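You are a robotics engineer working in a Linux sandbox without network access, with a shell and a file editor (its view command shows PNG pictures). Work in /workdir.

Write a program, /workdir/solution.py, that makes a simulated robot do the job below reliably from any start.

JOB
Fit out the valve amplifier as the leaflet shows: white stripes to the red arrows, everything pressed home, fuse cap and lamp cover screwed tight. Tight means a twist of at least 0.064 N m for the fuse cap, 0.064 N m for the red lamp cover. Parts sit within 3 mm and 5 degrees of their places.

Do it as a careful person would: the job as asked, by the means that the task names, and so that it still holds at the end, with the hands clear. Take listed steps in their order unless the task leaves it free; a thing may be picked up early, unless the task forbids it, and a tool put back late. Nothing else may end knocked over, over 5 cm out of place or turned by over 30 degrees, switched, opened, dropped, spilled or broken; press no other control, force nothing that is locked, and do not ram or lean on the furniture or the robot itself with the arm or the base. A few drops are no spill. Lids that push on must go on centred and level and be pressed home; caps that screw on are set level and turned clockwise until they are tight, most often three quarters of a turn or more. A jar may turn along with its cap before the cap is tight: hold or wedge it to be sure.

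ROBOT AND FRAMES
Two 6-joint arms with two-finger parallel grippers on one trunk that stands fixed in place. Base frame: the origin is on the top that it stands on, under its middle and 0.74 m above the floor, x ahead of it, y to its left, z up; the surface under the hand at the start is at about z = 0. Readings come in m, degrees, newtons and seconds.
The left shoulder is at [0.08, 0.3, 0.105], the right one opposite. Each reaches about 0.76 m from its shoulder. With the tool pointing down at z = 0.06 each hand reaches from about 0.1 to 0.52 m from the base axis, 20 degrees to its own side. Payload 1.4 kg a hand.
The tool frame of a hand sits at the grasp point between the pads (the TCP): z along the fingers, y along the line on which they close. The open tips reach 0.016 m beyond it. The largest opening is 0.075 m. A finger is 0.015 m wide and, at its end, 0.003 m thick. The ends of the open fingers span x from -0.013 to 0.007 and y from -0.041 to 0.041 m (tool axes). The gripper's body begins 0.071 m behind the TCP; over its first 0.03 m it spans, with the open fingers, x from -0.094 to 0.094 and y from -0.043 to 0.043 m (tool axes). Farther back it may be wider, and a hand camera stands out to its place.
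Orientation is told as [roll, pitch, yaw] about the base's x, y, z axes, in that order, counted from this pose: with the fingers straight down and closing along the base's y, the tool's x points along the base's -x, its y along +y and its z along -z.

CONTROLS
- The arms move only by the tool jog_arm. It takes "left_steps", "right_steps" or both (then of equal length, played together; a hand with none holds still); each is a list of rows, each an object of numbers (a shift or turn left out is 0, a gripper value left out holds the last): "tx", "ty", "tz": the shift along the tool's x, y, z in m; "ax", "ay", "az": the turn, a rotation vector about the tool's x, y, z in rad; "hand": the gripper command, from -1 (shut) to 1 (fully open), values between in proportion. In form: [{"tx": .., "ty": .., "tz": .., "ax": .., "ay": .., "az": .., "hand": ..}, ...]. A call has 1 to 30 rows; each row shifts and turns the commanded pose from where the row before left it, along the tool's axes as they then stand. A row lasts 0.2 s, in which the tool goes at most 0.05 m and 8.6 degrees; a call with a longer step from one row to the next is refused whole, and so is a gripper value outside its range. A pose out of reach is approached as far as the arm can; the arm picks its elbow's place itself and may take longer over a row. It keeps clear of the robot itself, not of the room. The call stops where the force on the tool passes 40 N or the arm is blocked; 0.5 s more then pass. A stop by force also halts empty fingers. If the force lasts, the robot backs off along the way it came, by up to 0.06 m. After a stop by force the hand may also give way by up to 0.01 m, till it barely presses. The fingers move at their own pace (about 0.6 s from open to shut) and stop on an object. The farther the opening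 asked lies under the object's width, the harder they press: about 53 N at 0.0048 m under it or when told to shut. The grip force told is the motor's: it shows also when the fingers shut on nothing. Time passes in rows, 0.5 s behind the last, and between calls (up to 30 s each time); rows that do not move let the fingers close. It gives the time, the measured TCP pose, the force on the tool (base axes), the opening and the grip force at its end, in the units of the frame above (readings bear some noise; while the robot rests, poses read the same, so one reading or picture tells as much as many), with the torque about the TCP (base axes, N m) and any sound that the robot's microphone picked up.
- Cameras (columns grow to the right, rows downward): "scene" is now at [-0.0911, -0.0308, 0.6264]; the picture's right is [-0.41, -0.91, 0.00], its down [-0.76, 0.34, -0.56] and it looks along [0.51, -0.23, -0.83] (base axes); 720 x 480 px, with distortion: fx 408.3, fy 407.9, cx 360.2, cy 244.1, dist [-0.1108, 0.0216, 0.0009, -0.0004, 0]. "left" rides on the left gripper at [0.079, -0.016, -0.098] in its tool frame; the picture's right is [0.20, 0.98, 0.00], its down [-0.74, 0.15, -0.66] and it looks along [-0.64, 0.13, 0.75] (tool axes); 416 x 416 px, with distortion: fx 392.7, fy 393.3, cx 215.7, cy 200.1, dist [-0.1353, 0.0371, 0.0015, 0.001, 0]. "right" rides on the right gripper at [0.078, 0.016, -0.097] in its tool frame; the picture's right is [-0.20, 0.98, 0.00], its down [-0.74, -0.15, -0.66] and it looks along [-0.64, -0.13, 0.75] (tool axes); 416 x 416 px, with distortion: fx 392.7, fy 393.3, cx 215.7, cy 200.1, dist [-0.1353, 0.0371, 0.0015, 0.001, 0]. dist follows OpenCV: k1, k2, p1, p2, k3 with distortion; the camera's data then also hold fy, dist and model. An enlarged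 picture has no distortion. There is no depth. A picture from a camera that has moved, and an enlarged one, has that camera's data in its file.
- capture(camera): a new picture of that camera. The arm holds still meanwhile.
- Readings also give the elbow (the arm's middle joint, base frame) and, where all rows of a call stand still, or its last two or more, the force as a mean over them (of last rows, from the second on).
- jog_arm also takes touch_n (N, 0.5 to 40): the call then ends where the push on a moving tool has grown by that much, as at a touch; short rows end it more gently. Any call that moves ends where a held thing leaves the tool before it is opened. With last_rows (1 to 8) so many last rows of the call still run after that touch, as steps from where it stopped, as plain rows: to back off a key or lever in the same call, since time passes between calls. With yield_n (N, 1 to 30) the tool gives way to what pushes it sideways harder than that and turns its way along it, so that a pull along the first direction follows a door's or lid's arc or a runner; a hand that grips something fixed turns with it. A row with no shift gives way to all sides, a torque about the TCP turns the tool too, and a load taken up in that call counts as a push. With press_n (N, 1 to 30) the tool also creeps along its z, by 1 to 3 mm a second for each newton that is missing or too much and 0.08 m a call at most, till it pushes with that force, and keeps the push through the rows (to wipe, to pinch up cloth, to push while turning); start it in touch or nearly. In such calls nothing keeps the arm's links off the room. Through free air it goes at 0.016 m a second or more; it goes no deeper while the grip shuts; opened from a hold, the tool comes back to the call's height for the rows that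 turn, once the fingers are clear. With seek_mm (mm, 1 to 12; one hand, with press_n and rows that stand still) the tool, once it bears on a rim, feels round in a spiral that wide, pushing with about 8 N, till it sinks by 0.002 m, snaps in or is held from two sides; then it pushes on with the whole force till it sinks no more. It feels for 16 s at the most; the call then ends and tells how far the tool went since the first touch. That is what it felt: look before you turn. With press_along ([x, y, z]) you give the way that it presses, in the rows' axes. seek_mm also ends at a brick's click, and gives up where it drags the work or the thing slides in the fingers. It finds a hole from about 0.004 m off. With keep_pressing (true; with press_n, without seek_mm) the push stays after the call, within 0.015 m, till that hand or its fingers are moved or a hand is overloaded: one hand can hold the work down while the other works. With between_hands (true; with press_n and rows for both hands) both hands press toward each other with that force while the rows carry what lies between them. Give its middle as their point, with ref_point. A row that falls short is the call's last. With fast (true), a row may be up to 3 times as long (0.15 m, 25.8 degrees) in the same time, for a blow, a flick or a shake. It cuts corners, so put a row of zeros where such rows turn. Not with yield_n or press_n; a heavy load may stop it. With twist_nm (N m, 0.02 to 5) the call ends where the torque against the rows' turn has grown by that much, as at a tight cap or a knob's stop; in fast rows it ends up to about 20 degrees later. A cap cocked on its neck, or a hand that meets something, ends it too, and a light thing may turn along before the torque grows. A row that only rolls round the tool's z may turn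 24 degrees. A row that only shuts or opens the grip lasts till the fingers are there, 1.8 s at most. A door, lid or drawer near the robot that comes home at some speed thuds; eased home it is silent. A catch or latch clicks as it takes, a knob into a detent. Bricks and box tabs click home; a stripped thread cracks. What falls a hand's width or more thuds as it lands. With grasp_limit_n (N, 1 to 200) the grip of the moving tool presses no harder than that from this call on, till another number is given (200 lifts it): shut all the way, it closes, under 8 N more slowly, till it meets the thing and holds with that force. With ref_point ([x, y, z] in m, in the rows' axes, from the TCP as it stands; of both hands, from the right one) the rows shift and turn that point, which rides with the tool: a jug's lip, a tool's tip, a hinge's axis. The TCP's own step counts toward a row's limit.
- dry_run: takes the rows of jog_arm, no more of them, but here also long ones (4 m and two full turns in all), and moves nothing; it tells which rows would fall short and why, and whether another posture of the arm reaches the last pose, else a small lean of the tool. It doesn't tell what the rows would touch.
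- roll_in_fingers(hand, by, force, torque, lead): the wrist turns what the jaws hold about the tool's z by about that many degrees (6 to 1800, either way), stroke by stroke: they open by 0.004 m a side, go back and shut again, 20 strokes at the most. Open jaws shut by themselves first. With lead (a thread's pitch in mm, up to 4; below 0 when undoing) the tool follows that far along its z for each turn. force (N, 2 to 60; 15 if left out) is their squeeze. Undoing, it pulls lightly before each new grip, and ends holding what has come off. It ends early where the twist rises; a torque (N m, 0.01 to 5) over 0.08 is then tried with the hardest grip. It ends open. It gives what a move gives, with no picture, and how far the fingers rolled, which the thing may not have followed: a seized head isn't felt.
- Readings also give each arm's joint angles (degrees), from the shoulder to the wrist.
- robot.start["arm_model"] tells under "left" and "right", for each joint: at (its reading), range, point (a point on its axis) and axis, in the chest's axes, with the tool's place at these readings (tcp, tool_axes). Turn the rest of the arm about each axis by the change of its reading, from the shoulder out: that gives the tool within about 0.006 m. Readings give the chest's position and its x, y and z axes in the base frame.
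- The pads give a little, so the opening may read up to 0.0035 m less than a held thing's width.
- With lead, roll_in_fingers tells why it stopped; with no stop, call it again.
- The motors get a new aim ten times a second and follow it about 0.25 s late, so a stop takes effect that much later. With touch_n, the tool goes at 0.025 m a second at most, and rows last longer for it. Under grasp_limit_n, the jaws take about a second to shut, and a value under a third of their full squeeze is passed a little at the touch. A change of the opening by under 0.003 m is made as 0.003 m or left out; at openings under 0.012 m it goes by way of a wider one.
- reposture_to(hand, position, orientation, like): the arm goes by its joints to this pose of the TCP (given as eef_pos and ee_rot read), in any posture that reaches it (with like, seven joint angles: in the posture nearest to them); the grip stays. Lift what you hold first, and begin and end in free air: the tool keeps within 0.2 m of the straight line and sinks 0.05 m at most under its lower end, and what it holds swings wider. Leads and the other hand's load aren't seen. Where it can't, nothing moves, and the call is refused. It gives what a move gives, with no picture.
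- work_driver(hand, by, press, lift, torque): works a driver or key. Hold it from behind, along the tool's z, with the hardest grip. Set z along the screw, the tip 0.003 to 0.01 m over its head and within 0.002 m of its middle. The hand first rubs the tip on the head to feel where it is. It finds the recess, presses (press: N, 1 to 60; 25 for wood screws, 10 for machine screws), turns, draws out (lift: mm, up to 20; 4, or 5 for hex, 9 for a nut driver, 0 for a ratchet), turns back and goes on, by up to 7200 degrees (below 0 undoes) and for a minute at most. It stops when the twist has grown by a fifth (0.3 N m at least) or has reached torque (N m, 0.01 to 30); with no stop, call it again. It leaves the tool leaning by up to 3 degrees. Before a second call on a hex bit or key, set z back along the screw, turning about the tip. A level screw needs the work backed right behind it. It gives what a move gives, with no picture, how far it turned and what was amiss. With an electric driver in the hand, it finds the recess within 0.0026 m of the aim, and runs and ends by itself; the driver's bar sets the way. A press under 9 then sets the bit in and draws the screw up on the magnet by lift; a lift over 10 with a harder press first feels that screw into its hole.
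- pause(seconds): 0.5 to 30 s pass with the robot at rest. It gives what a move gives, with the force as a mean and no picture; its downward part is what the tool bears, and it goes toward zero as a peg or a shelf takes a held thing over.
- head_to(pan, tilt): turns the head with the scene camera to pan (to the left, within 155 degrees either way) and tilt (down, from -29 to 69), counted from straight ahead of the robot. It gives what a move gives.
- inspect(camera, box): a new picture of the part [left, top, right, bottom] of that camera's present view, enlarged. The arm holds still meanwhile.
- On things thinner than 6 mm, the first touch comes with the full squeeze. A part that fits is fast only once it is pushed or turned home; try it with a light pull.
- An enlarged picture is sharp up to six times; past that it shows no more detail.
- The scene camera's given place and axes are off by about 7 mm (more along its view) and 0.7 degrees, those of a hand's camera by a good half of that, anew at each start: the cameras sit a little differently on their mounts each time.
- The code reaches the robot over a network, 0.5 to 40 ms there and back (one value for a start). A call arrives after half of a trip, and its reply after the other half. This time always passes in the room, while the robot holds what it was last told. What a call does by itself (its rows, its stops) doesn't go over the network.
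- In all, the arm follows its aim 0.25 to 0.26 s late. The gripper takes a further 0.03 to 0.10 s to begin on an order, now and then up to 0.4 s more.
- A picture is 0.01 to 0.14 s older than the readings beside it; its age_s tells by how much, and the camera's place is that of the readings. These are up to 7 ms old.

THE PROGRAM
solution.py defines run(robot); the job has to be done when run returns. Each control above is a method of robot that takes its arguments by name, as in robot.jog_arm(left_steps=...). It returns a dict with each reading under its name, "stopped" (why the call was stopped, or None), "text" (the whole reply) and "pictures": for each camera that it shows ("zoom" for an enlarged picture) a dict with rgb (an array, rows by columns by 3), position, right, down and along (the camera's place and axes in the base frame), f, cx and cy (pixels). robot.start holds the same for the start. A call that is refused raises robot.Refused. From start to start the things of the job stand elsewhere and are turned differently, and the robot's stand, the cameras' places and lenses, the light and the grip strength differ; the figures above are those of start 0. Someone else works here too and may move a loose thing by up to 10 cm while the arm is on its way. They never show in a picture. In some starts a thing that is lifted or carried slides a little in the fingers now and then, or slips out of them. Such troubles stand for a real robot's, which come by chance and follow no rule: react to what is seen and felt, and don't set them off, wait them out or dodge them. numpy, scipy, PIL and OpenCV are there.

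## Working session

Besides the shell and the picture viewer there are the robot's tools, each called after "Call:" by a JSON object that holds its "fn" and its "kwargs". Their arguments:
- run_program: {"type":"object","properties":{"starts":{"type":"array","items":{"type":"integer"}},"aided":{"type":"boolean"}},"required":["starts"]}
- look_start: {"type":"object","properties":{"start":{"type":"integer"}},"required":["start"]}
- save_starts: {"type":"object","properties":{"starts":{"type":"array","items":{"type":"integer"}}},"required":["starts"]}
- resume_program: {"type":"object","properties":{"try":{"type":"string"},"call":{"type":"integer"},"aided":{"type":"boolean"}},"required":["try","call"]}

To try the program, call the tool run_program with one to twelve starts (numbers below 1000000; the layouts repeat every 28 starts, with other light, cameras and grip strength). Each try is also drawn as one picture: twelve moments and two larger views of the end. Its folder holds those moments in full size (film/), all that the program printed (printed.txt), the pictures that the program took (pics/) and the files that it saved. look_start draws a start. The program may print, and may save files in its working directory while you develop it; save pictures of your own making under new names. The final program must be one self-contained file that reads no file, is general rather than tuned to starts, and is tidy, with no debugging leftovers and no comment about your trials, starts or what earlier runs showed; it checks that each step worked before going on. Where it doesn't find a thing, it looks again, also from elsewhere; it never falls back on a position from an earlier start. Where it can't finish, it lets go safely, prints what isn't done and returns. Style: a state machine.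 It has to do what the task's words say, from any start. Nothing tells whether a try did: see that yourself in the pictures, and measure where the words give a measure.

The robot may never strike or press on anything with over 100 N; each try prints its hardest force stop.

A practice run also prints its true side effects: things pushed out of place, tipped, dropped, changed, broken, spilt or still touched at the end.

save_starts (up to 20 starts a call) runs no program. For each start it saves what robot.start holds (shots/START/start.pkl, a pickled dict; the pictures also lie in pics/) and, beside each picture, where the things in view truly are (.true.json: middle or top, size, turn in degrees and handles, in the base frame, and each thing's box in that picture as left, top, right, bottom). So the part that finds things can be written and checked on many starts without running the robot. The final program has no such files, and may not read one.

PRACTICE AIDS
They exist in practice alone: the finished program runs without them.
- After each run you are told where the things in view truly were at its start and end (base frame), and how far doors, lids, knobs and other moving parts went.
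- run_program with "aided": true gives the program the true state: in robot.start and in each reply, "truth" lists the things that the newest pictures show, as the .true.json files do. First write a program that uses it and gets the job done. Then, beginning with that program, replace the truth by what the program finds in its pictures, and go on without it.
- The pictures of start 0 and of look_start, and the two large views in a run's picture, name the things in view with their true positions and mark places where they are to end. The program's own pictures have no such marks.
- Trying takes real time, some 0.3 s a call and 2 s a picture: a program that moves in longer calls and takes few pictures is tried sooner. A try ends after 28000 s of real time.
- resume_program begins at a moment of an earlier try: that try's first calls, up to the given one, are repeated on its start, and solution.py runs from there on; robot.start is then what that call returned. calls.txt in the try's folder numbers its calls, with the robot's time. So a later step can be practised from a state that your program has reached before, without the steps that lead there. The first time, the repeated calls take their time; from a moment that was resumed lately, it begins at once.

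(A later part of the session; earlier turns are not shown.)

```bash
cd /workdir; sed -n 140,250p src/20_calibration.py; cat src/40_space.py
```

```text
    the latest look at the chassis counts most while the arm stays near that posture.
    """

    PASSING = {"scene": np.array([3e-4] * 3 + [0.03 * DEG] * 3), "arm": np.array([0.1, 0.06, 0.06, 0.12, 0.14, 0.1]) * DEG}
    MOUNT_SPREAD = [0.003, 0.003, 0.008] + [0.35 * DEG] * 3

    def __init__(self, start):
        blocks = {"chassis": ([0, 0, 0], [0.02, 0.02, 0.05]),
                  "scene mount": ([0] * 6, [0.005, 0.005, 0.015] + [0.6 * DEG] * 3),
                  "scene passing": ([0] * 6, self.PASSING["scene"])}
        self.nominal_mount, self.joints, self.play = {}, {}, {}
        for side in SIDES:
            blocks[side + " mount"] = ([0] * 6, self.MOUNT_SPREAD)
            blocks[side + " zero"] = ([0] * 6, np.array([0.7, 0.7, 0.7, 1.5, 1.5, 2.5]) * DEG)
            blocks[side + " flex"] = (np.array([0, 0.03, 0.03, 0.3, 0.3, 0]) * DEG, np.array([0, 0.05, 0.05, 0.3, 0.3, 0]) * DEG)
            blocks[side + " play"] = (np.array([0.12, 0.03, 0.02, 0.02, 0.05, 0.04]) * DEG,
                                      np.array([0.06, 0.02, 0.02, 0.04, 0.05, 0.05]) * DEG)
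            blocks[side + " sag"] = (np.array([0, 0, 0, 0.11, 0.15, 0]) * DEG, np.array([0, 0, 0, 0.1, 0.1, 0]) * DEG)
            blocks[side + " passing"] = ([0] * 6, self.PASSING["arm"])
            tool = read_tool(start, side)
            self.nominal_mount[side] = inverse(tool) @ Picture(side, start["pictures"][side]).told
            self.joints[side], self.play[side] = joints_for(side, tool), np.zeros(6)
        ends = np.cumsum([len(mean) for mean, _ in blocks.values()])
        self.at = {name: np.arange(end - len(blocks[name][0]), end) for name, end in zip(blocks, ends)}
        self.state = np.concatenate([mean for mean, _ in blocks.values()]).astype(float)
        self.covariance = np.diag(np.concatenate([spread for _, spread in blocks.values()]) ** 2 + 1e-14)

    @property
    def chassis(self):
        return flat_pose(*self.state[self.at["chassis"]])

    def forget(self, block, kept, spread):
        index = self.at[block]
        self.state[index] *= kept
        gain = np.ones(len(self.state))
        gain[index] = kept
        self.covariance *= np.outer(gain, gain)
        self.covariance[index, index] += (1 - np.square(kept)) * np.square(spread)

    def place_chassis(self, x, y, yaw):
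        self.forget("chassis", 0.0, [0.015, 0.015, 0.04])
        self.state[self.at["chassis"]] = x, y, yaw

    def head_moved(self):
        self.forget("scene passing", 0.0, self.PASSING["scene"])

    def arm_moved(self, side, joints):
        change = joints - self.joints[side]
        self.joints[side] = joints
        self.play[side] = np.clip(self.play[side] - change / (0.15 * DEG), -1, 1)
        self.forget(side + " passing", np.exp(-abs(change) / (12 * DEG)), self.PASSING["arm"])

    def joint_errors(self, side, torques, state=None):
        state = self.state if state is None else state
        zero, flex, play, sag, passing = (state[self.at[f"{side} {name}"]] for name in ("zero", "flex", "play", "sag", "passing"))
        return zero + flex * torques + play * self.play[side] + sag * np.tanh(torques / 0.1) + passing

    def true_joints(self, side, read):
        return read + self.joint_errors(side, gravity_torques(side, read))

    def read_joints(self, side, true):
        rough = true - self.joint_errors(side, gravity_torques(side, true))
        return true - self.joint_errors(side, gravity_torques(side, rough))

    def mount(self, side, state=None):
        state = self.state if state is None else state
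        return self.nominal_mount[side] @ from_step(state[self.at[side + " mount"]])

    def camera_model(self, picture):
        """The camera's true pose as a function of the filter's state."""
        side = picture.camera
        if side == "scene":
            return lambda state: picture.told @ from_step(state[self.at["scene mount"]] + state[self.at["scene passing"]])
        read = joints_for(side, picture.told @ inverse(self.nominal_mount[side]))
        torques = gravity_torques(side, read)
        return lambda state: tool_pose(side, read + self.joint_errors(side, torques, state)) @ self.mount(side, state)

    def locate(self, picture):
        picture.frame = self.camera_model(picture)(self.state)

    def fitted(self, picture, camera, points, pixels, noise):
        """State, covariance and pixel misses after taking in where points show; camera gives its pose among them for a state."""
        used = np.concatenate([index for name, index in self.at.items() if name.startswith((picture.camera, "chassis"))])
        state, weights = self.state.copy(), np.ones(len(points))
        for turn in range(4):
            frame = camera(state)
            if turn < 2:
                moves = np.zeros((6, len(state)))
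                moves[:, used] = step_between(frame, np.array([camera(state + 1e-5 * e) for e in np.eye(len(state))[used]])).T / 1e-5
            expected, pixel_slopes = slopes(lambda step: picture.project(points, frame @ from_step(step)), np.zeros(6))
            misses = np.linalg.norm(pixels - expected, axis=1)
            if turn:
                weights = 1 / (1 + (misses / (2.5 * noise)) ** 2) ** 2
            scale = (np.sqrt(weights) / noise)[:, None]
            rows, triangle = np.linalg.qr((pixel_slopes * scale[..., None]).reshape(-1, 6))
            measure = triangle @ moves
            gain = np.linalg.solve(measure @ self.covariance @ measure.T + np.eye(len(measure)), measure @ self.covariance).T
            state = self.state + gain @ (rows.T @ ((pixels - expected) * scale).ravel() + measure @ (state - self.state))
        covariance = self.covariance - gain @ measure @ self.covariance
        return state, (covariance + covariance.T) / 2, misses

    def take_in(self, picture, screens, reach=None):
        """Refines the calibration from a picture of the chassis; returns how many marks agree."""
        camera = self.camera_model(picture)

        def over_chassis(state):
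            return inverse(flat_pose(*state[self.at["chassis"]])) @ camera(state)

        self.locate(picture)
        chassis, count = self.chassis, 0
        scale = picture.scale_at(chassis[:3, 3] + UP * DECK_Z)

# ----------------------------------------------------------------------------
# Obstacles, the arm's own shape, and routes between postures
# ----------------------------------------------------------------------------

FAR, FLOOR_GIVE = 0.06, 0.002
TIP_Z, FINGER_EDGE_X = 0.016, 0.007


@dataclass
class Solid:
    """A box, or a cylinder round its z, given by the pose of its middle and its half sizes."""

    frame: np.ndarray
    half: np.ndarray
    is_round: bool = False

    def distance(self, points):
        local = abs((points - self.frame[:3, 3]) @ self.frame[:3, :3])
        if self.is_round:
            beyond = np.stack([np.hypot(local[..., 0], local[..., 1]), local[..., 2]], -1) - self.half[1:]
        else:
            beyond = local - self.half
        return np.linalg.norm(np.maximum(beyond, 0), axis=-1) + np.minimum(beyond.max(-1), 0)

    def corners(self):
        if self.is_round:
            outline = [(np.cos(a), np.sin(a), z) for a in np.arange(16) * np.pi / 8 for z in (-1, 1)]
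        else:
            outline = list(itertools.product((-1, 1), repeat=3))
        return apply(self.frame, outline * self.half)


def box(frame, low, high):
    return Solid(frame @ pose(place=np.add(low, high) / 2), np.subtract(high, low) / 2)


def cylinder(frame, radius, bottom, top, centre=(0.0, 0.0)):
    return Solid(frame @ pose(place=(*centre, (bottom + top) / 2)), np.array([radius, radius, (top - bottom) / 2]), True)


def rod(start, end, radius):
    return cylinder(along_axis(np.subtract(end, start), start), radius, 0, np.linalg.norm(np.subtract(end, start)))


def gaps(solids, centres, radii, floor=True):
    """The least distance, up to FAR, between the solids and each set of spheres."""
    flat, radii = centres.reshape(-1, 3), np.broadcast_to(radii, centres.shape[:-1]).ravel()
    least = np.minimum(flat[:, 2] - radii + FLOOR_GIVE, FAR) if floor else np.full(len(flat), FAR)
    x, y, z = np.ascontiguousarray(flat.T)
    low, high, reach = flat.min(0, initial=np.inf), flat.max(0, initial=-np.inf), radii + FAR
    for solid in solids:
        middle, extent = solid.frame[:3, 3], abs(solid.frame[:3, :3]) @ solid.half
        if np.all((middle + extent + 2 * FAR > low) & (middle - extent - 2 * FAR < high)):
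            near = np.flatnonzero((abs(x - middle[0]) < extent[0] + reach) & (abs(y - middle[1]) < extent[1] + reach)
                                  & (abs(z - middle[2]) < extent[2] + reach))
            least[near] = np.minimum(least[near], solid.distance(flat[near]) - radii[near])
    return least.reshape(centres.shape[:-1]).min(-1)


def finger_back(z):
    """How far the finger's slanted edge reaches along the tool's x."""
    return np.interp(z, (-0.058, -0.04, TIP_Z), (-0.095, -0.058, -0.007))


def finger_thickness(z):
    return np.interp(z, (-0.058, -0.02, TIP_Z), (0.028, 0.012, 0.003))


def hand_spheres(side, opening):
    """Spheres (x, y, z, radius) that fill the hand, in the tool's frame."""
    spheres = []
    for z in (0.0145, 0.008, 0.0, -0.01, -0.022, -0.036, -0.052):
        thickness = finger_thickness(z)
        radius = min(thickness / 2, 0.006)
        for x in np.linspace(FINGER_EDGE_X - radius, finger_back(z) + radius, 2 if z > 0 else 3 if z > -0.03 else 4):
            for out in {radius, thickness - radius}:
                spheres += [(x, sign * (opening / 2 + out), z, radius) for sign in (-1, 1)]
    spheres += [(x, y, -0.076, 0.016) for x in (-0.084, -0.059, -0.034, -0.009) for y in (-0.031, 0, 0.031)]
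    spheres += [(-0.044, 0, z, 0.032) for z in (-0.11, -0.145)] + [(-0.085, 0, -0.102, 0.018)]
    spheres += [(x, -0.016 * SIDES[side] * (x + 0.02) / 0.1, -0.122, 0.01) for x in (0.0, 0.025, 0.05)]
    return np.array(spheres + [(0.085, -0.016 * SIDES[side], -0.109, 0.022)])


LINK_SPHERES = [np.array(spheres) for spheres in (
    [(0, 0, 0.18, 0.048), (0, 0, UPPER_ARM, 0.06)],
    [(0.03, 0, 0.05, 0.058)] + [(x, 0, 0.06, 0.042) for x in (0.09, 0.15, 0.2)],
    [(0, 0, 0, 0.045), (0.05, 0, -0.02, 0.04), (0.06, 0, -0.065, 0.045), (0, 0, -WRIST_DROP, 0.036)])]


def arm_spheres(side, joints, on_tool):
    """Centres and radii of the spheres of the arm's links and of those that ride on the tool."""
    frames = link_frames(side, np.reshape(joints, (-1, 6)))
    sets = LINK_SPHERES + [on_tool]
    centres = [apply(frame, spheres[..., :3]) for frame, spheres in zip(frames[:3] + frames[-1:], sets)]
    return np.concatenate(centres, -2), np.concatenate([spheres[..., 3].ravel()[:spheres.shape[-2]] for spheres in sets])


def own_arm_gaps(side, joints):
    """How near the hand and its camera come to the upper arm."""
    upper, *_, tool = link_frames(side, np.reshape(joints, (-1, 6)))
    local = apply(inverse(upper) @ tool, [(0.085, 0, -0.109), (0, 0, -0.076), (-0.085, 0, -0.076), (0, 0, 0)])
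    local[..., 2] -= np.clip(local[..., 2], 0, UPPER_ARM)
    return np.linalg.norm(local, axis=-1).min(-1) - 0.075


def arm_solids(side, joints):
    """The arm and its hand, without the fingers."""
    upper, fore, wrist, _, tool = link_frames(side, joints)
    lens = (0.085, -0.016 * SIDES[side], -0.109)
    return [rod(upper[:3, 3], fore[:3, 3], 0.045), rod(apply(fore, (-0.06, 0, 0.03)), apply(fore, (0.07, 0, 0.03)), 0.065),
            rod(apply(fore, (0, 0, 0.06)), wrist[:3, 3], 0.045), box(wrist, (-0.045, -0.045, -0.11), (0.105, 0.045, 0.045)),
            box(tool, (-0.1, -0.047, -0.095), (0.008, 0.047, -0.058)), cylinder(tool, 0.033, -0.17, -0.09, (-0.044, 0)),
            rod(apply(tool, (-0.02, 0, -0.122)), apply(tool, lens), 0.009), box(tool @ pose(place=lens), [-0.02] * 3, [0.02] * 3)]


def finger_corners(tool, opening):
    """The corner points of each of the two fingers."""
    corners = np.array([(x, opening / 2 + out, z) for z in (TIP_Z, -0.04, -0.058)
                        for x, out in ((FINGER_EDGE_X, 0), (FINGER_EDGE_X, finger_thickness(z)), (finger_back(z), 0))])
    return [apply(tool, corners * (1, sign, 1)) for sign in (-1, 1)]


class Screens:
    """Convex bodies, given by their corners, that hide what is behind them."""

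    def __init__(self, bodies):
        self.planes = [np.unique(ConvexHull(corners).equations.round(7), axis=0) for corners in bodies]
        self.middles = np.reshape([corners.mean(0) for corners in bodies], (-1, 3))
        self.radii = np.array([np.linalg.norm(corners - corners.mean(0), axis=1).max() for corners in bodies])

    def hide(self, eye, points):
        rays = np.reshape(points, (-1, 3)) - eye
        hidden = np.zeros(len(rays), bool)
        if len(rays):
            way, distances = unit(rays.mean(0)), np.linalg.norm(self.middles - eye, axis=1)
            apart = np.arccos(np.clip(unit(self.middles - eye) @ way, -1, 1)) - np.arcsin(np.minimum(self.radii / distances, 1))
            for index in np.flatnonzero((apart < np.arccos(min((unit(rays) @ way).min(), 1))) | (distances < self.radii)):
                planes = self.planes[index]
                start, slope = planes[:, :3] @ eye + planes[:, 3], rays @ planes[:, :3].T
                if start.max() > 0 and not np.any((start > 0) & (start + slope.min(0) > 0)):
                    reach = -start / np.where(abs(slope) < 1e-12, 1e-12, slope)
                    hidden |= np.where(slope < 0, reach, 0).max(1) < np.where(slope >= 0, reach, 1).min(1).clip(max=0.995)
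        return hidden.reshape(np.shape(points)[:-1])


def trunk_solids():
    solids = [cylinder(pose(), 0.056, -0.1, 0.03), rod((0, 0, 0), (-0.01, 0, 0.2), 0.035), rod((0, 0, 0.15), (-0.1, 0, 0.57), 0.035)]
    for root in (pose(place=arm_root(side) * (1, 1, 0)) for side in SIDES):
        solids += [cylinder(root, 0.047, 0, 0.14), box(root, (-0.039, -0.104, -0.1), (0.039, 0.104, 0.002))]
    return solids


def sweep(start, end):
    """The size of a joint move, roughly in rows at the plain pace."""
    return np.max(abs(end - start) / (np.array([6, 6, 6.5, 8, 8, 8]) * DEG), axis=-1)


class Router:
    """Finds routes for one arm, with what rides on its tool, among solids."""

    ROOM = 0.022

    def __init__(self, side, solids, on_tool):
        self.side, self.solids, self.on_tool = side, solids, on_tool

    def gaps(self, joints):
        own = np.minimum(wrist_room(joints), own_arm_gaps(self.side, joints))
        return np.minimum(gaps(self.solids, *arm_spheres(self.side, joints, self.on_tool)), own)

    def ways_out(self, joints):
        """Postures above this one and nearer to the shoulder."""
        tool = tool_pose(self.side, joints)
        inward = unit((arm_root(self.side) - tool[:3, 3]) * (1, 1, 0))
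        shifts = [UP * up + inward * back for up, back in ((0.03, 0), (0.07, 0), (0.12, 0), (0.07, 0.04), (0.13, 0.06), (0.19, 0.1))]
        found = joints_for(self.side, np.array([shifted(tool, shift) for shift in shifts + [-0.06 * tool[:3, 2]]]))
        raised = [joints - np.array([0, bend, 0, 0, 0, 0]) * DEG for bend in (8, 18, 32)]
        folded = [np.r_[joints[0], np.array([-20, 100, 60, 90]) * DEG, joints[5]]]
        found = np.concatenate([found[~np.isnan(found).any(1)], raised, folded])
        return np.clip(found, JOINT_LOW, JOINT_HIGH)

    def route(self, start, goal):
        """Postures from the start to the goal, joined by free straight joint moves."""
        ends = np.array([start, goal])
        end_gaps, end_places = self.gaps(ends) - 0.0015, tool_pose(self.side, ends)[:, :3, 3]

        def is_free(first, second):
            joints = np.linspace(first, second, 2 + int(4 * sweep(first, second)))
            away = np.linalg.norm(tool_pose(self.side, joints)[:, None, :3, 3] - end_places, axis=-1)
            return np.all(self.gaps(joints) >= np.minimum(self.ROOM, (end_gaps + 0.2 * np.maximum(away - 0.02, 0)).min(1)))

        if is_free(start, goal):
            return ends
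        nodes = np.concatenate([ends, self.ways_out(start), self.ways_out(goal)])
        chance = np.random.default_rng(0)
        blocked = np.zeros((2, 2), bool)
        for _ in range(4):
            blocked = np.pad(blocked, (0, len(nodes) - len(blocked)))
            lengths, checked = sweep(nodes[:, None], nodes) + 1, set()
            for _ in range(120):
                length, before = dijkstra(np.where(blocked, 0, lengths), indices=0, return_predecessors=True)
                if np.isinf(length[1]):
                    break
                chain = [1]
                while chain[-1]:
                    chain.append(before[chain[-1]])
                for edge in zip(chain, chain[1:]):
                    if edge not in checked and not is_free(*nodes[list(edge)]):
                        blocked[edge] = blocked[edge[::-1]] = True
                        break
                    checked.add(edge)
                else:
                    return nodes[chain[::-1]]
            more = np.clip(nodes[chance.integers(len(nodes), size=60)] + chance.normal(0, 14 * DEG, (60, 6)), JOINT_LOW, JOINT_HIGH)
            nodes = np.concatenate([nodes, more[np.argsort(-self.gaps(more), kind="stable")[:12]]])
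        raise Trouble("no free route")

    def rows(self, route):
        """A posture for each row: quick in open space, slow near things, round corners and at both ends."""
        rows = []
        for first, second in zip(route, route[1:]):
            joints = np.linspace(first, second, 3 + int(4 * sweep(first, second)))
            tools = tool_pose(self.side, joints)
            steps = step_between(tools[:-1], tools[1:])
            pace = np.interp(minimum_filter1d(self.gaps(joints), 5)[1:], (0.005, 0.025, FAR), (0.45, 1.0, 2.0))
            times = np.maximum(np.linalg.norm(steps[:, :3], axis=1) / 0.047, np.linalg.norm(steps[:, 3:], axis=1) / (9 * DEG))
            done = np.cumsum(times) - times / 2
            pace = np.minimum(pace, np.sqrt(0.25 + 1.2 * np.minimum(done, times.sum() - done)))
            clock = np.r_[0, np.cumsum(np.maximum(times / pace, 1e-6))]
            ticks = np.linspace(0, clock[-1], 1 + int(np.ceil(clock[-1])))[1:]
            rows += list(first + np.interp(ticks, clock, np.linspace(0, 1, len(clock)))[:, None] * (second - first))
        return np.array(rows)
```

```bash
cd /workdir; cat src/50_parts.py src/65_edges.py
```

```text
# ----------------------------------------------------------------------------
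# The parts and the bench
# ----------------------------------------------------------------------------

@dataclass(eq=False)
class Kind:
    """A sort of part, round about its z, with the foot at z = 0. The tables are in mm.

    body:     (height, radius) along its outside
    look:     (height, radius, colour) along the surface that shows, each colour for the stretch up to there
    mark:     colour and height of the patch by which it is spotted
    holds:    the heights at which it can be pinched
    stripe:   the heights between which its white stripe lies
    """

    name: str
    count: int
    body: list
    look: list
    mark: tuple
    holds: tuple
    stripe: tuple = None

    def __post_init__(self):
        self.heights, self.radii = np.array(self.body).T * MM
        self.length, self.radius = self.heights[-1], self.radii.max()
        self.least = 0.42 if self.stripe else 0.55

    def radius_at(self, height):
        return np.interp(height, self.heights, self.radii)


def valve(name, count, colour, base_top, glass, plates, holds):
    """A valve: pins, a striped base, and clear glass with grey plates and a silvered dome inside."""
    low, high, radius = plates
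    top = glass[-1][0]
    look = [(2, 0, None), (2, 9.8, None), (14, 9.8, "grey" if colour == "black" else None), (14, 14, colour), (base_top, 14, colour),
            (base_top, 5, None), (low, 5, None), (low, radius, "grey"), (high, radius, "grey"), (high, 5, "grey"), (top - 9, 5, None),
            (top - 9, 10, None), (top - 4, 8, "grey"), (top - 2, 0, "grey"), (base_top, 14, None)]
    look += [(height, width - 0.4, "glass") for height, width in glass]
    return Kind(name, count, [(0, 10), (13.9, 10), (14, 14.2), (base_top, 14.2)] + glass, look, (colour, 24), holds,
                (17, base_top - 2))


TALL = valve("tall valve", 2, "black", 33, [(37, 16), (90, 16), (97, 12), (100, 5)], (43, 81, 10.5), (52, 66, 80))
RECTIFIER = valve("rectifier valve", 1, "red", 36, [(78, 19), (96, 13), (106, 12.5), (112, 5)], (47, 92, 9.5), (26, 76, 103))
SHORT = valve("short valve", 3, "brown", 33, [(35, 13.6), (67, 13.6), (73, 10), (76, 4)], (43, 58, 9.5), (25, 46, 58))
CAPACITOR = Kind("blue capacitor", 2, [(0, 10), (13.9, 10), (14, 14.2), (27.9, 14.2), (28, 17), (80, 17), (82, 15)],
                 [(2, 0, None), (2, 9.8, None), (14, 9.8, None), (14, 14.2, "black"), (28, 14.2, "black"), (28, 16, "blue"),
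                  (29, 17, "blue"), (80, 17, "blue"), (82, 15, "blue"), (82, 13.5, "blue"), (82, 0, "metal")], ("blue", 55),
                 (42, 56, 70), (16, 26))
SHIELD = Kind("valve shield", 3, [(0, 17.5), (68, 17.2), (70, 15.5)],
              [(68, 0, None), (68, 16.3, "grey"), (0, 16.5, "inside"), (0, 17.5, "steel"), (68, 17.2, "steel"), (70, 15.5, "steel"),
               (70, 7.5, "steel"), (70, 0, "inside")], ("pale", 35), (22, 40, 56))
KNOB = Kind("cream knob", 4, [(0, 11.5), (2.9, 11.5), (3, 9.6), (17, 8.3)],
            [(9, 0, None), (9, 3, None), (0, 3, None), (0, 11.5, "cream"), (3, 11.5, "cream"), (3, 9.6, "cream"),
             (16, 8.4, "cream"), (17, 7.6, "cream"), (17, 0, "cream")], ("cream", 10), (10,))
COVER = Kind("red lamp cover", 1, [(0, 10), (10, 10), (14, 8.3), (19, 7.8), (23, 5.3), (25, 1)],
             [(20, 0, None), (20, 7, "dark"), (0, 7, "dark"), (0, 9.8, "red"), (10, 9.6, "red"), (14, 8.2, "red"),
              (19, 7.7, "red"), (22, 6.2, "red"), (24, 3.8, "red"), (25, 0, "red")], ("red", 12), (7,))
CAP = Kind("fuse cap", 1, [(0, 10), (18, 10)],
           [(15, 0, None), (15, 7, "black"), (0, 7, "black"), (0, 9.7, "black"), (16, 9.5, "black"), (18, 8, "black"), (18, 0, "black")],
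           ("black", 9), (10,))
BULB = Kind("pilot bulb", 1, [(0, 4.3), (12, 4.3), (22, 4.6), (26, 2)],
            [(0, 0, None), (0, 4.3, "brass"), (12, 4.3, "brass"), (14, 4.6, "cream"), (22, 4.6, "cream"), (24.8, 3.2, "cream"),
             (26, 0, "cream")], ("cream", 20), (19,))
FUSE = Kind("white fuse", 1, [(0, 3), (32, 3)],
            [(0, 0, None), (0, 3.1, "grey"), (6, 3.1, "grey"), (6, 2.9, None), (26, 2.9, "pale"), (26, 3.1, None), (32, 3.1, "grey"),
             (32, 0, "grey")], ("pale", 22), (27,))
KINDS = [CAPACITOR, SHORT, RECTIFIER, COVER, KNOB, SHIELD, BULB, TALL, CAP, FUSE]

FUSE_IN_STAND = Kind("fuse in its stand", 1, [(0, 9), (12, 9), (12.1, 3), (32, 3)],
                     [(0, 9, None), (12, 9, "dark"), (12, 4, "dark"), (12, 2.9, None), (26, 2.9, "pale"), (26, 3.1, None),
                      (32, 3.1, "grey"), (32, 0, "grey")], None, ())
FUSE_POST = Kind("fuse holder", 1, [(0, 9.5), (24, 6.6)],
                 [(0, 9.5, None), (17.5, 9.5, "black"), (17.5, 6.6, "black"), (23, 6.6, None), (24, 6.2, "steel"), (24, 3.5, "steel"),
                  (24, 0, "black")], None, ())
LAMP_POST = Kind("lamp holder", 1, [(0, 9.5), (12, 6.5)],
                 [(0, 9.5, None), (6, 9.5, "steel"), (6, 6.5, "steel"), (12, 6.5, "steel"), (12, 0, "steel")], None, ())

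STRIPE_ANGLES = np.arange(180) * 2 * DEG


def resting_frame(foot, axis):
    """A frame for a part that has just been found: the raised stripe of a lying valve is mostly to one side."""
    return along_axis(axis, foot, (-1, 0, 0) if abs(axis[2]) > 0.8 else np.cross(UP, axis))


@dataclass(eq=False)
class Part:
    """A part; the x of its frame points to where its stripe is or most likely is."""

    kind: Kind
    frame: np.ndarray
    quality: float = 0.0
    fitted: bool = False
    oriented: bool = False
    examined: bool = False
    safe: bool = False
    setbacks: int = 0
    stripe_seen: bool = False
    no_stripe: np.ndarray = field(default_factory=lambda: np.zeros(len(STRIPE_ANGLES), bool))

    def point(self, height):
        return self.frame[:3, 3] + np.multiply.outer(height, self.frame[:3, 2])

    @property
    def middle(self):
        return self.point(self.kind.length / 2)

    @property
    def stands(self):
        return abs(self.frame[2, 2]) > 0.8

    def move_to(self, foot, axis):
        """Takes a new pose and keeps the spin, unless the part is turned end for end."""
        if axis @ self.frame[:3, 2] > 0:
            self.frame = along_axis(axis, foot, self.frame[:3, 0])
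        else:
            self.frame, self.stripe_seen, self.no_stripe = resting_frame(foot, axis), False, np.zeros_like(self.no_stripe)

    @property
    def sure(self):
        return self.quality > self.kind.least

    @property
    def in_rack(self):
        return bool(self.kind.stripe) and self.stands and abs(self.frame[2, 3] - RACK_FOOT) < 0.006

    @property
    def in_stand(self):
        return self.kind is FUSE and self.stands and abs(self.frame[2, 3] - TRAY_TOP) < 0.003

    def corners(self):
        return np.concatenate([solid.corners() for solid in self.solids()])

    def solids(self):
        kind = self.kind
        if kind.stripe:
            return [cylinder(self.frame, 0.0142, 0.002, 0.04), cylinder(self.frame, kind.radius, 0.028, kind.length)]
        return [cylinder(self.frame, kind.radius, 0, kind.length)]

    def spheres(self):
        """Spheres (x, y, z, radius) that fill the part, in its own frame."""
        kind, spheres = self.kind, []
        ball = min(kind.radius / 2, 0.006)
        for height in np.linspace(ball, kind.length - ball, 2 + int(kind.length / 0.022)):
            out = max(kind.radius_at(height) - ball, 0)
            spheres += [(out * x, out * y, height, ball) for x, y, _ in circle(6)]
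        return np.array(spheres)


FUSE_HOLDER, LAMP_HOLDER = (-0.0637, -0.086), (-0.0637, -0.148)
RACK_HALF, RACK_TOP, RACK_FOOT = (0.124, 0.062), 0.022, 0.008
RACK_HOLES = [(x, y) for x in (-0.093, -0.031, 0.031, 0.093) for y in (-0.031, 0.031)]
TRAY_HALF, TRAY_TOP = (0.124, 0.07), 0.008
FUSE_STANDS, STAND_TOP = [(-0.092, 0.04), (-0.092, -0.006)], 0.02
LEAFLET_LEAN, LEAFLET_HEIGHT, LEAFLET_HALF = 30 * DEG, 0.305, 0.21
MAT = (-0.405, -0.5), (0.375, 0.55)


def on_mat(chassis, points, border=0.0):
    flat = apply(inverse(chassis), points)[..., :2]
    return np.all((flat > np.add(MAT[0], border)) & (flat < np.subtract(MAT[1], border)), -1)


class Bench:
    """The chassis, what stands round it, and the parts that are known."""

    def __init__(self, chassis):
        self.chassis, self.parts = chassis, []
        self.rack, self.tray = chassis @ flat_pose(0.02, 0.288, 0), chassis @ flat_pose(0.02, -0.3, 0)
        self.leaflet = chassis @ flat_pose(0.18, -0.002, 0)

    def move_chassis(self, chassis):
        """Takes a better pose of the chassis, and with it of what is so far only known by it."""
        change, self.chassis = chassis @ inverse(self.chassis), chassis
        self.rack, self.tray, self.leaflet = change @ self.rack, change @ self.tray, change @ self.leaflet

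    def fixtures(self):
        """What both hides things and stands in the way."""
        chassis = self.chassis
        sheet = self.leaflet @ pose(axis_turn(1, LEAFLET_LEAN))
        return trunk_solids() + [
            box(chassis, (-0.091, -0.192, -0.1), (0.099, 0.188, DECK_Z)),
            box(chassis, (0.042, -0.181, 0), (0.087, -0.093, 0.124)), box(chassis, (0.042, 0.131, 0), (0.091, 0.184, 0.105)),
            cylinder(chassis, 0.0095, 0, 0.075, FUSE_HOLDER), cylinder(chassis, 0.0066, 0, 0.081, FUSE_HOLDER),
            cylinder(chassis, 0.0095, 0, 0.0625, LAMP_HOLDER), cylinder(chassis, 0.0066, 0, 0.069, LAMP_HOLDER),
            box(self.rack, (-RACK_HALF[0], -RACK_HALF[1], -0.1), (*RACK_HALF, RACK_TOP)),
            box(self.tray, (-TRAY_HALF[0], -TRAY_HALF[1], -0.1), (*TRAY_HALF, TRAY_TOP)),
            box(sheet, (0, -LEAFLET_HALF, 0), (0.004, LEAFLET_HALF, LEAFLET_HEIGHT)),
            cylinder(chassis, 0.095, -0.1, 0.03, (0.095, 0.505))]

    def obstacles(self, without=()):
        chassis = self.chassis
        room = [box(chassis, (-1, MAT[0][1] - 0.2, 0), (1, MAT[0][1] - 0.005, 1.5)), box(chassis, (MAT[1][0], -1, 0), (0.6, 1.5, 1.5)),
                box(self.leaflet, (0.06, -LEAFLET_HALF, 0), (0.2, LEAFLET_HALF, 0.1)),
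                box(chassis, (0.1, 0.68, 0), (0.4, 1.2, 0.28)), cylinder(chassis, 0.06, 0, 0.075, (0.095, 0.505))]
        room += [cylinder(chassis, 0.003, 0, 0.069, shaft) for shaft in SHAFTS]
        room += [cylinder(self.tray, 0.009, 0, STAND_TOP, stand) for stand in FUSE_STANDS]
        return self.fixtures() + room + [solid for part in self.parts if part not in without for solid in part.solids()]

    def missing(self, kind):
        return kind.count - sum(part.kind is kind and part.sure for part in self.parts)

    def loose(self, kind=None):
        return [part for part in self.parts if not part.fitted and kind in (None, part.kind)]

    def ground(self, sight, pixels):
        """Where the rays of these pixels meet the rack, the tray or the mat."""
        places = sight.picture.on_level(pixels, 0.001)
        for frame, half, top in ((self.tray, TRAY_HALF, TRAY_TOP), (self.rack, RACK_HALF, RACK_TOP)):
            above = sight.picture.on_level(pixels, top + 0.001)
            inside = [np.all(abs(apply(inverse(frame), points)[:, :2]) < np.add(half, 0.002), 1) for points in (above, places)]
            places = np.where(np.any(inside, 0)[:, None], above, places)
        return places

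    def ground_cells(self):
        """Points just above all the open ground."""
        cells = apply(self.chassis, level_grid(*np.transpose(MAT), 0.008, 0.015).reshape(-1, 3))
        cells[:, 2] += np.where(self.on_rack(cells), RACK_TOP, TRAY_TOP * (self.off_tray(cells) == 0))
        return cells[(gaps(self.fixtures(), cells[:, None], 0.005, floor=False) > 0) & (self.chance_of_parts(cells) > 0)]

    def chance_of_parts(self, points):
        """How likely a part is to be at these places: within an arm's reach, and hardly behind the leaflet."""
        reach = np.min([np.linalg.norm(points - arm_root(side), axis=1) for side in SIDES], 0)
        x, y, _ = apply(inverse(self.leaflet), points).T
        chance = (reach < 0.72) * on_mat(self.chassis, points, 0.015) * np.interp(points[:, 0], (0.03, 0.12), (0.0, 1.0))
        return chance * np.where((x > 0) & (abs(y) < LEAFLET_HALF), 0.1, 1.0)

    def off_tray(self, points):
        """How far points lie beside the tray."""
        return np.linalg.norm(np.maximum(abs(apply(inverse(self.tray), points)[..., :2]) - TRAY_HALF, 0), axis=-1)

    def on_rack(self, points):
        return np.all(abs(apply(inverse(self.rack), points)[..., :2]) < RACK_HALF, -1)

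    def hole_near(self, point):
        """The bottom of the rack's nearest hole."""
        holes = apply(self.rack, np.insert(RACK_HOLES, 2, RACK_FOOT, axis=1))
        return holes[np.argmin(np.linalg.norm(holes - point, axis=1))]

    def stood(self, kind, place, upright=True):
        """The foot and axis of a part that stands at that place."""
        if self.on_rack(place):
            ground = RACK_FOOT if kind.stripe else RACK_TOP
        else:
            ground = TRAY_TOP if self.off_tray(place) == 0 else 0.0
        return np.array([*place[:2], ground if upright else ground + kind.length]), UP if upright else -UP

    def rested(self, kind, middle, axis):
        """The foot and axis with which a part rests that is about so."""
        return self.stood(kind, middle, axis[2] > 0) if abs(axis[2]) > 0.8 else self.laid(kind, middle, heading(axis))

    def laid(self, kind, middles, headings):
        """Feet and axes of a part that has come to lie at these places, on the mat, the tray or both."""
        level = np.stack([np.cos(headings), np.sin(headings), 0 * headings], -1)
        along = np.union1d(kind.heights, np.linspace(0, kind.length, 9)) - kind.length / 2
        radii = kind.radius_at(along + kind.length / 2)
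        beside = self.off_tray(middles[..., None, :] + along[:, None] * level[..., None, :])
        least = np.maximum(radii, np.where(beside < radii, TRAY_TOP + np.sqrt(np.maximum(radii ** 2 - beside ** 2, 0)), 0))
        rises = np.arange(-12, 12.1, 1.0) * DEG
        middle_z = (least[..., None, :] - rises[:, None] * along).max(-1)
        rise = rises[np.argmin(middle_z + 1e-4 * abs(rises), -1)]
        axes = unit(level + rise[..., None] * UP)
        return middles * (1, 1, 0) + middle_z.min(-1)[..., None] * UP - axes * kind.length / 2, axes


@dataclass(eq=False)
class Seat:
    """A place on the chassis, in the leaflet's step.

    A part's foot meets it at the rim, finds its way in from as far off as the play, and is home at the level,
    under that push (N). The camera sees both best when the foot is as high as the view over the rim.
    """

    step: int
    kind: Kind
    place: tuple
    level: float
    rim: float
    play: float
    push: float
    view: float = 0.012
    holder: Kind = None
    done: bool = False
    setbacks: int = 0

    @property
    def lift(self):
        return self.rim - self.level + self.view

    def frame(self, chassis):
        return chassis @ flat_pose(*self.place, np.pi, self.level)


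def leaflet_seats():
    sockets = [(2, TALL, BACK_SOCKETS[0]), (2, TALL, BACK_SOCKETS[1]), (2, RECTIFIER, BACK_SOCKETS[2])]
    sockets += [(3, CAPACITOR, place) for place in FRONT_SOCKETS[3:]] + [(4, SHORT, place) for place in FRONT_SOCKETS[:3]]
    seats = [Seat(step, kind, place, 0.045, SOCKET_Z, 0.002, 24) for step, kind, place in sockets]
    seats += [Seat(5, SHIELD, place, 0.057, 0.045 + SHORT.length, 0.002, 20) for place in FRONT_SOCKETS[:3]]
    seats += [Seat(6, FUSE, FUSE_HOLDER, 0.058, 0.081, 0.0005, 5, 0.018, FUSE_POST),
              Seat(6, BULB, LAMP_HOLDER, 0.057, 0.069, 0.0007, 5, 0.022, LAMP_POST),
              Seat(7, CAP, FUSE_HOLDER, 0.078, 0.09, 0.0007, 4, 0.018, FUSE_POST),
              Seat(7, COVER, LAMP_HOLDER, 0.066, 0.083, 0.0007, 4, 0.018, LAMP_POST)]
    return seats + [Seat(8, KNOB, place, 0.059, 0.0685, 0.001, 20) for place in SHAFTS]


# ----------------------------------------------------------------------------
# Measuring a part exactly by its edges
# ----------------------------------------------------------------------------

@dataclass
class Contour:
    """What shows as edges: rims, and the sides of opaque and of clear stretches. All are (height, radius) in mm."""

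    opaque: list
    rims: list
    clear: tuple = ()

    def edges(self, eye, spacing):
        """Points on the edges that show from a place in the part's frame, and the ways in which the edges run."""
        eye, points, runs = eye / MM, [], []
        for line in (*self.opaque, *self.clear):
            for (z0, r0), (z1, r1) in zip(line, line[1:]):
                slope = (r1 - r0) / (z1 - z0)
                cosine = (r0 + slope * (eye[2] - z0)) / np.hypot(*eye[:2])
                count = round((z1 - z0) * np.hypot(*unit(eye - z0 * UP)[:2]) / spacing / (1 + (line in self.clear)))
                for angle in heading(eye) + np.array([1, -1]) * np.arccos(cosine) if abs(cosine) < 1 else ():
                    out, rise = np.array([np.cos(angle), np.sin(angle), 0]), (np.arange(count)[:, None] + 0.5) / max(count, 1) * (z1 - z0)
                    points.append((r0 + slope * rise) * out + (z0 + rise) * UP)
                    runs.append(np.tile(unit(slope * out + UP), (count, 1)))
        for z, radius in self.rims:
            ring = circle(int(5 * radius / spacing))
            points.append(radius * ring + z * UP)
            runs.append(np.cross(UP, ring))
        points, runs = np.concatenate(points), np.concatenate(runs)
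        rays, shows = eye - points, np.ones(len(points), bool)
        nearest = -np.sum(points[:, :2] * rays[:, :2], 1) / np.sum(rays[:, :2] ** 2, 1)
        for heights, radii in map(np.transpose, self.opaque):
            levels = np.clip(heights, heights[0] + 0.01, heights[-1] - 0.01)
            shares = np.column_stack([nearest, (levels - points[:, 2:]) / (rays[:, 2:] + 1e-9)])
            x, y, z = np.moveaxis(points[:, None] + shares[..., None] * rays[:, None], -1, 0)
            shows &= ~np.any((shares > 0) & (np.hypot(x, y) < np.interp(z, heights, radii, 0, 0) - 0.1), 1)
        return points[shows] * MM, runs[shows]


def valve_contour(base_top, micas, getter, glass):
    base, discs = [(14, 12.7), (15, 14.3), (base_top, 14.3)], [[(z - 0.3, 10.7), (z + 0.3, 10.7)] for z in micas]
    return Contour([base, *discs, getter], base + [getter[0]] + [(z, 10.7) for z in micas], [[(base_top, 12.8)] + glass])


CONTOURS = {
    TALL: valve_contour(32.4, (43.4, 80.5), [(92.8, 14), (97.4, 10.8), (99.4, 4)],
                        [(37, 16), (89.9, 15.9), (94.8, 14.3), (98.5, 9), (100, 3)]),
    RECTIFIER: valve_contour(36.5, (48, 92), [(104.2, 12), (108.7, 10.7), (111, 3)],
                             [(43.4, 14), (76.8, 19.3), (88, 16.5), (94.6, 13.1), (104, 12.8), (109, 10.8)]),
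    SHORT: valve_contour(32.4, (44, 57.2), [(72, 10.3), (73.8, 7.5), (75.2, 3)], [(36.6, 13.7), (67.2, 13.8), (71.3, 12), (74.2, 7.7), (76, 3)]),
    CAPACITOR: Contour([[(14, 12.7), (15, 14.3), (28, 14.3)], [(28, 15.7), (29, 16.9), (80.3, 16.9), (82, 14.6)]],
                       [(14, 12.7), (15, 14.3), (28, 15.7), (29, 16.9), (82, 14.6), (82, 13.5)]),
    SHIELD: Contour([[(0, 17.6), (7.3, 17.6), (9, 17.15), (67.9, 17.15), (70, 15.2)]],
                    [(0, 17.6), (0, 16.4), (67.9, 17.15), (70, 15.2), (70, 7.5)]),
    KNOB: Contour([[(0, 11.65), (3, 11.65)], [(3, 10.2), (16.2, 9.1), (17, 8.15)]], [(0, 11.65), (3, 11.65), (17, 8.15)]),
    COVER: Contour([[(0, 9.9), (12, 9.8), (13, 8.6), (20.3, 8.3), (24, 5.8), (25.3, 2.8)]], [(0, 9.9), (0, 7)]),
    CAP: Contour([[(0, 10.05), (16, 10.05), (18, 8.6)]], [(0, 10.05), (18, 8.6)]),
    BULB: Contour([[(0, 4.45), (14, 4.45)], [(14, 4.55), (22.5, 4.75), (26, 3.3)]], [(0, 4.45), (14, 4.55), (26, 3.3)]),
    FUSE: Contour([[(0, 3.15), (6, 3.15)], [(6, 2.95), (26, 2.95)], [(26, 3.15), (32, 3.15)]], [(0, 3.15), (6, 3.15), (26, 3.15), (32, 3.15)]),
    FUSE_IN_STAND: Contour([[(0, 9), (11.7, 9)], [(12, 2.95), (26, 2.95)], [(26, 3.15), (32, 3.15)]], [(0, 9), (11.7, 9), (26, 3.15), (32, 3.15)]),
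    FUSE_POST: Contour([[(0, 9.5), (19.1, 9.5)], [(20, 6.55), (25.2, 6.55)]], [(19.1, 9.5), (20, 6.55), (25.2, 6.55), (25.2, 3.3)]),
    LAMP_POST: Contour([[(0, 9.5), (7, 9.5)], [(7, 6.6), (13, 6.6)]], [(6.8, 9.5), (13, 6.6), (13.5, 5.3)]),
}


def edges_across(sight, pixels, normals, reach):
    """For each pixel, how far off along its normal the strongest edges lie, and how clear they are."""
    steps, along = np.arange(-int(reach) - 3, int(reach) + 4), normals[:, ::-1] * (1, -1)
    lines = np.mean([sample(sight.rgb, pixels[:, None] + steps[:, None] * normals[:, None] + side * along[:, None]) for side in (-1.2, 0, 1.2)], 0)
    slope = np.linalg.norm(lines[:, 2:] - lines[:, :-2], axis=-1)
    before, here, after = slope[:, :-2], slope[:, 1:-1], slope[:, 2:]
    clear = np.where((here > before) & (here >= after), np.tanh((here / np.sqrt(lines[:, 2:-2].mean(-1) + 10)) ** 2 / 3), 0)
    places = steps[2:-2] + 0.5 * (before - after) / np.minimum(before - 2 * here + after, -1e-6)
    best = np.argsort(-clear * np.exp(-0.5 * (steps[2:-2] / reach) ** 2), axis=1)[:, :6]
    return np.take_along_axis(places, best, 1), np.take_along_axis(clear, best, 1)


def fit_edges(sight, kind, frame, pivot, moves):
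    """Fits a part to the edges in a picture; returns its frame and the share of its edges that are met.

    The moves are shifts and turns about the pivot by which it may well be off.
    """
    picture, total, scale = sight.picture, np.zeros(len(moves)), sight.picture.scale_at(pivot)
    fine, chance = max(0.00015 / scale, 0.6), np.random.default_rng(0)

    def moved(offsets):
        return pose(place=pivot) @ from_step(offsets @ moves) @ pose(place=-pivot) @ frame

    for doubt in (1.0, 0.15):
        now = moved(total)
        local, runs = CONTOURS[kind].edges(apply(inverse(now), sight.eye), max(kind.radius / MM / 14, 0.4))
        points = apply(now, local)
        shows = sight.sees(points)
        if shows.sum() < 20:
            return frame, 0.0
        points, runs = points[shows], runs[shows] @ now[:3, :3].T
        pixels = picture.project(points)
        normals = unit(picture.project(points + 1e-4 * runs) - pixels)[:, ::-1] * (1, -1)
        shifts = moves[:, None, :3] + np.cross(moves[:, None, 3:], points - pivot)
        effects = np.sum((picture.project(points + 0.01 * shifts) - pixels) * normals, -1) / 0.01
        spread = doubt * np.percentile(np.linalg.norm(effects, axis=0), 80)
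        places, clear = edges_across(sight, pixels, normals, 2.5 * spread + 3 * fine)
        offsets = doubt * chance.normal(size=(int(50 * doubt), len(moves))) * np.linspace(0, 1.5, int(50 * doubt))[:, None]
        for width in np.geomspace(max(0.4 * spread, 1.5 * fine), fine, 10):
            votes = clear * np.exp(-0.5 * ((places - (offsets @ effects)[..., None]) / width) ** 2)
            weights = votes / (votes.sum(-1, keepdims=True) + 0.2) * 25 / len(points) / width ** 2
            normal = np.einsum("mn,in,jn->mij", weights.sum(-1), effects, effects) + np.eye(len(moves))
            offsets = np.linalg.solve(normal, ((weights * places).sum(-1) @ effects.T - total)[..., None])[..., 0]
        met = votes.max(-1).mean(1)
        best = np.argmax(met - 0.005 * np.sum((offsets + total) ** 2, 1))
        total = total + offsets[best]
    return moved(total), float(met[best])


def fit_near(sight, kind, frame, pivot, moves, starts):
    """The best fit from the frame itself and from some starts, which are given as multiples of the moves."""
    fits = []
    for offsets in [np.zeros(len(moves)), *starts]:
        step = offsets @ moves
        start = pose(place=pivot) @ from_step(step) @ pose(place=-pivot) @ frame
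        fitted, met = fit_edges(sight, kind, start, pivot + step[:3], moves)
        fits.append((met - 0.03 * offsets.any(), fitted, met))
    return max(fits, key=lambda fit: fit[0])[1:]


def refit(sight, bench, part, reach=0.003):
    """Fits a resting part anew, either way round if that is still in doubt; returns how surely it shows."""
    kind, fits = FUSE_IN_STAND if part.in_stand else part.kind, []
    moves = np.diag([reach, reach, 0.0015, 1 * DEG, 1 * DEG, 0 if part.stands else reach / kind.length])
    for way in (1,) if part.oriented or part.stands else (1, -1):
        start = along_axis(*bench.rested(part.kind, part.middle, way * part.frame[:3, 2])[::-1])
        fits.append(fit_near(sight, kind, start, part.middle, moves, np.pad(1.8 * circle(4), ((0, 0), (0, 3)))))
    fits.sort(key=lambda fit: -fit[1])
    frame, met = fits[0]
    if met > DOUBTFUL * part.kind.least:
        part.move_to(frame[:3, 3], frame[:3, 2])
        part.oriented |= met > part.kind.least and (len(fits) == 1 or met - fits[1][1] > 0.12)
        study(sight, part)
    return met


def fit_held(sight, part, tool):
    """Fits a part between the fingers, as it was or else as it has slid; returns the share of its edges that are met."""
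    foot, axis = part.frame[:3, 3], part.frame[:3, 2]
    pinch = foot + axis * ((apply(tool, (0, 0, 0.01)) - foot) @ axis)
    ways = np.kron(np.eye(2), tool[:3, :3].T)
    still = np.array([0.0008, 0.0004, 0.0008, 0.7 * DEG, 1 * DEG, 0.7 * DEG])[:, None] * ways
    slid = np.array([0.003, 0.0005, 0.003, 1.5 * DEG, 5 * DEG, 1.5 * DEG])[:, None] * ways
    frame, met = fit_edges(sight, part.kind, part.frame, pinch, still)
    other, better = fit_near(sight, part.kind, part.frame, pinch, slid, 1.8 * np.vstack([np.eye(6)[::2], -np.eye(6)[::2]]))
    if better > max(met + 0.05, DOUBTFUL * part.kind.least):
        frame, met = other, better
    if met > DOUBTFUL * part.kind.least:
        part.move_to(frame[:3, 3], frame[:3, 2])
    return met
```

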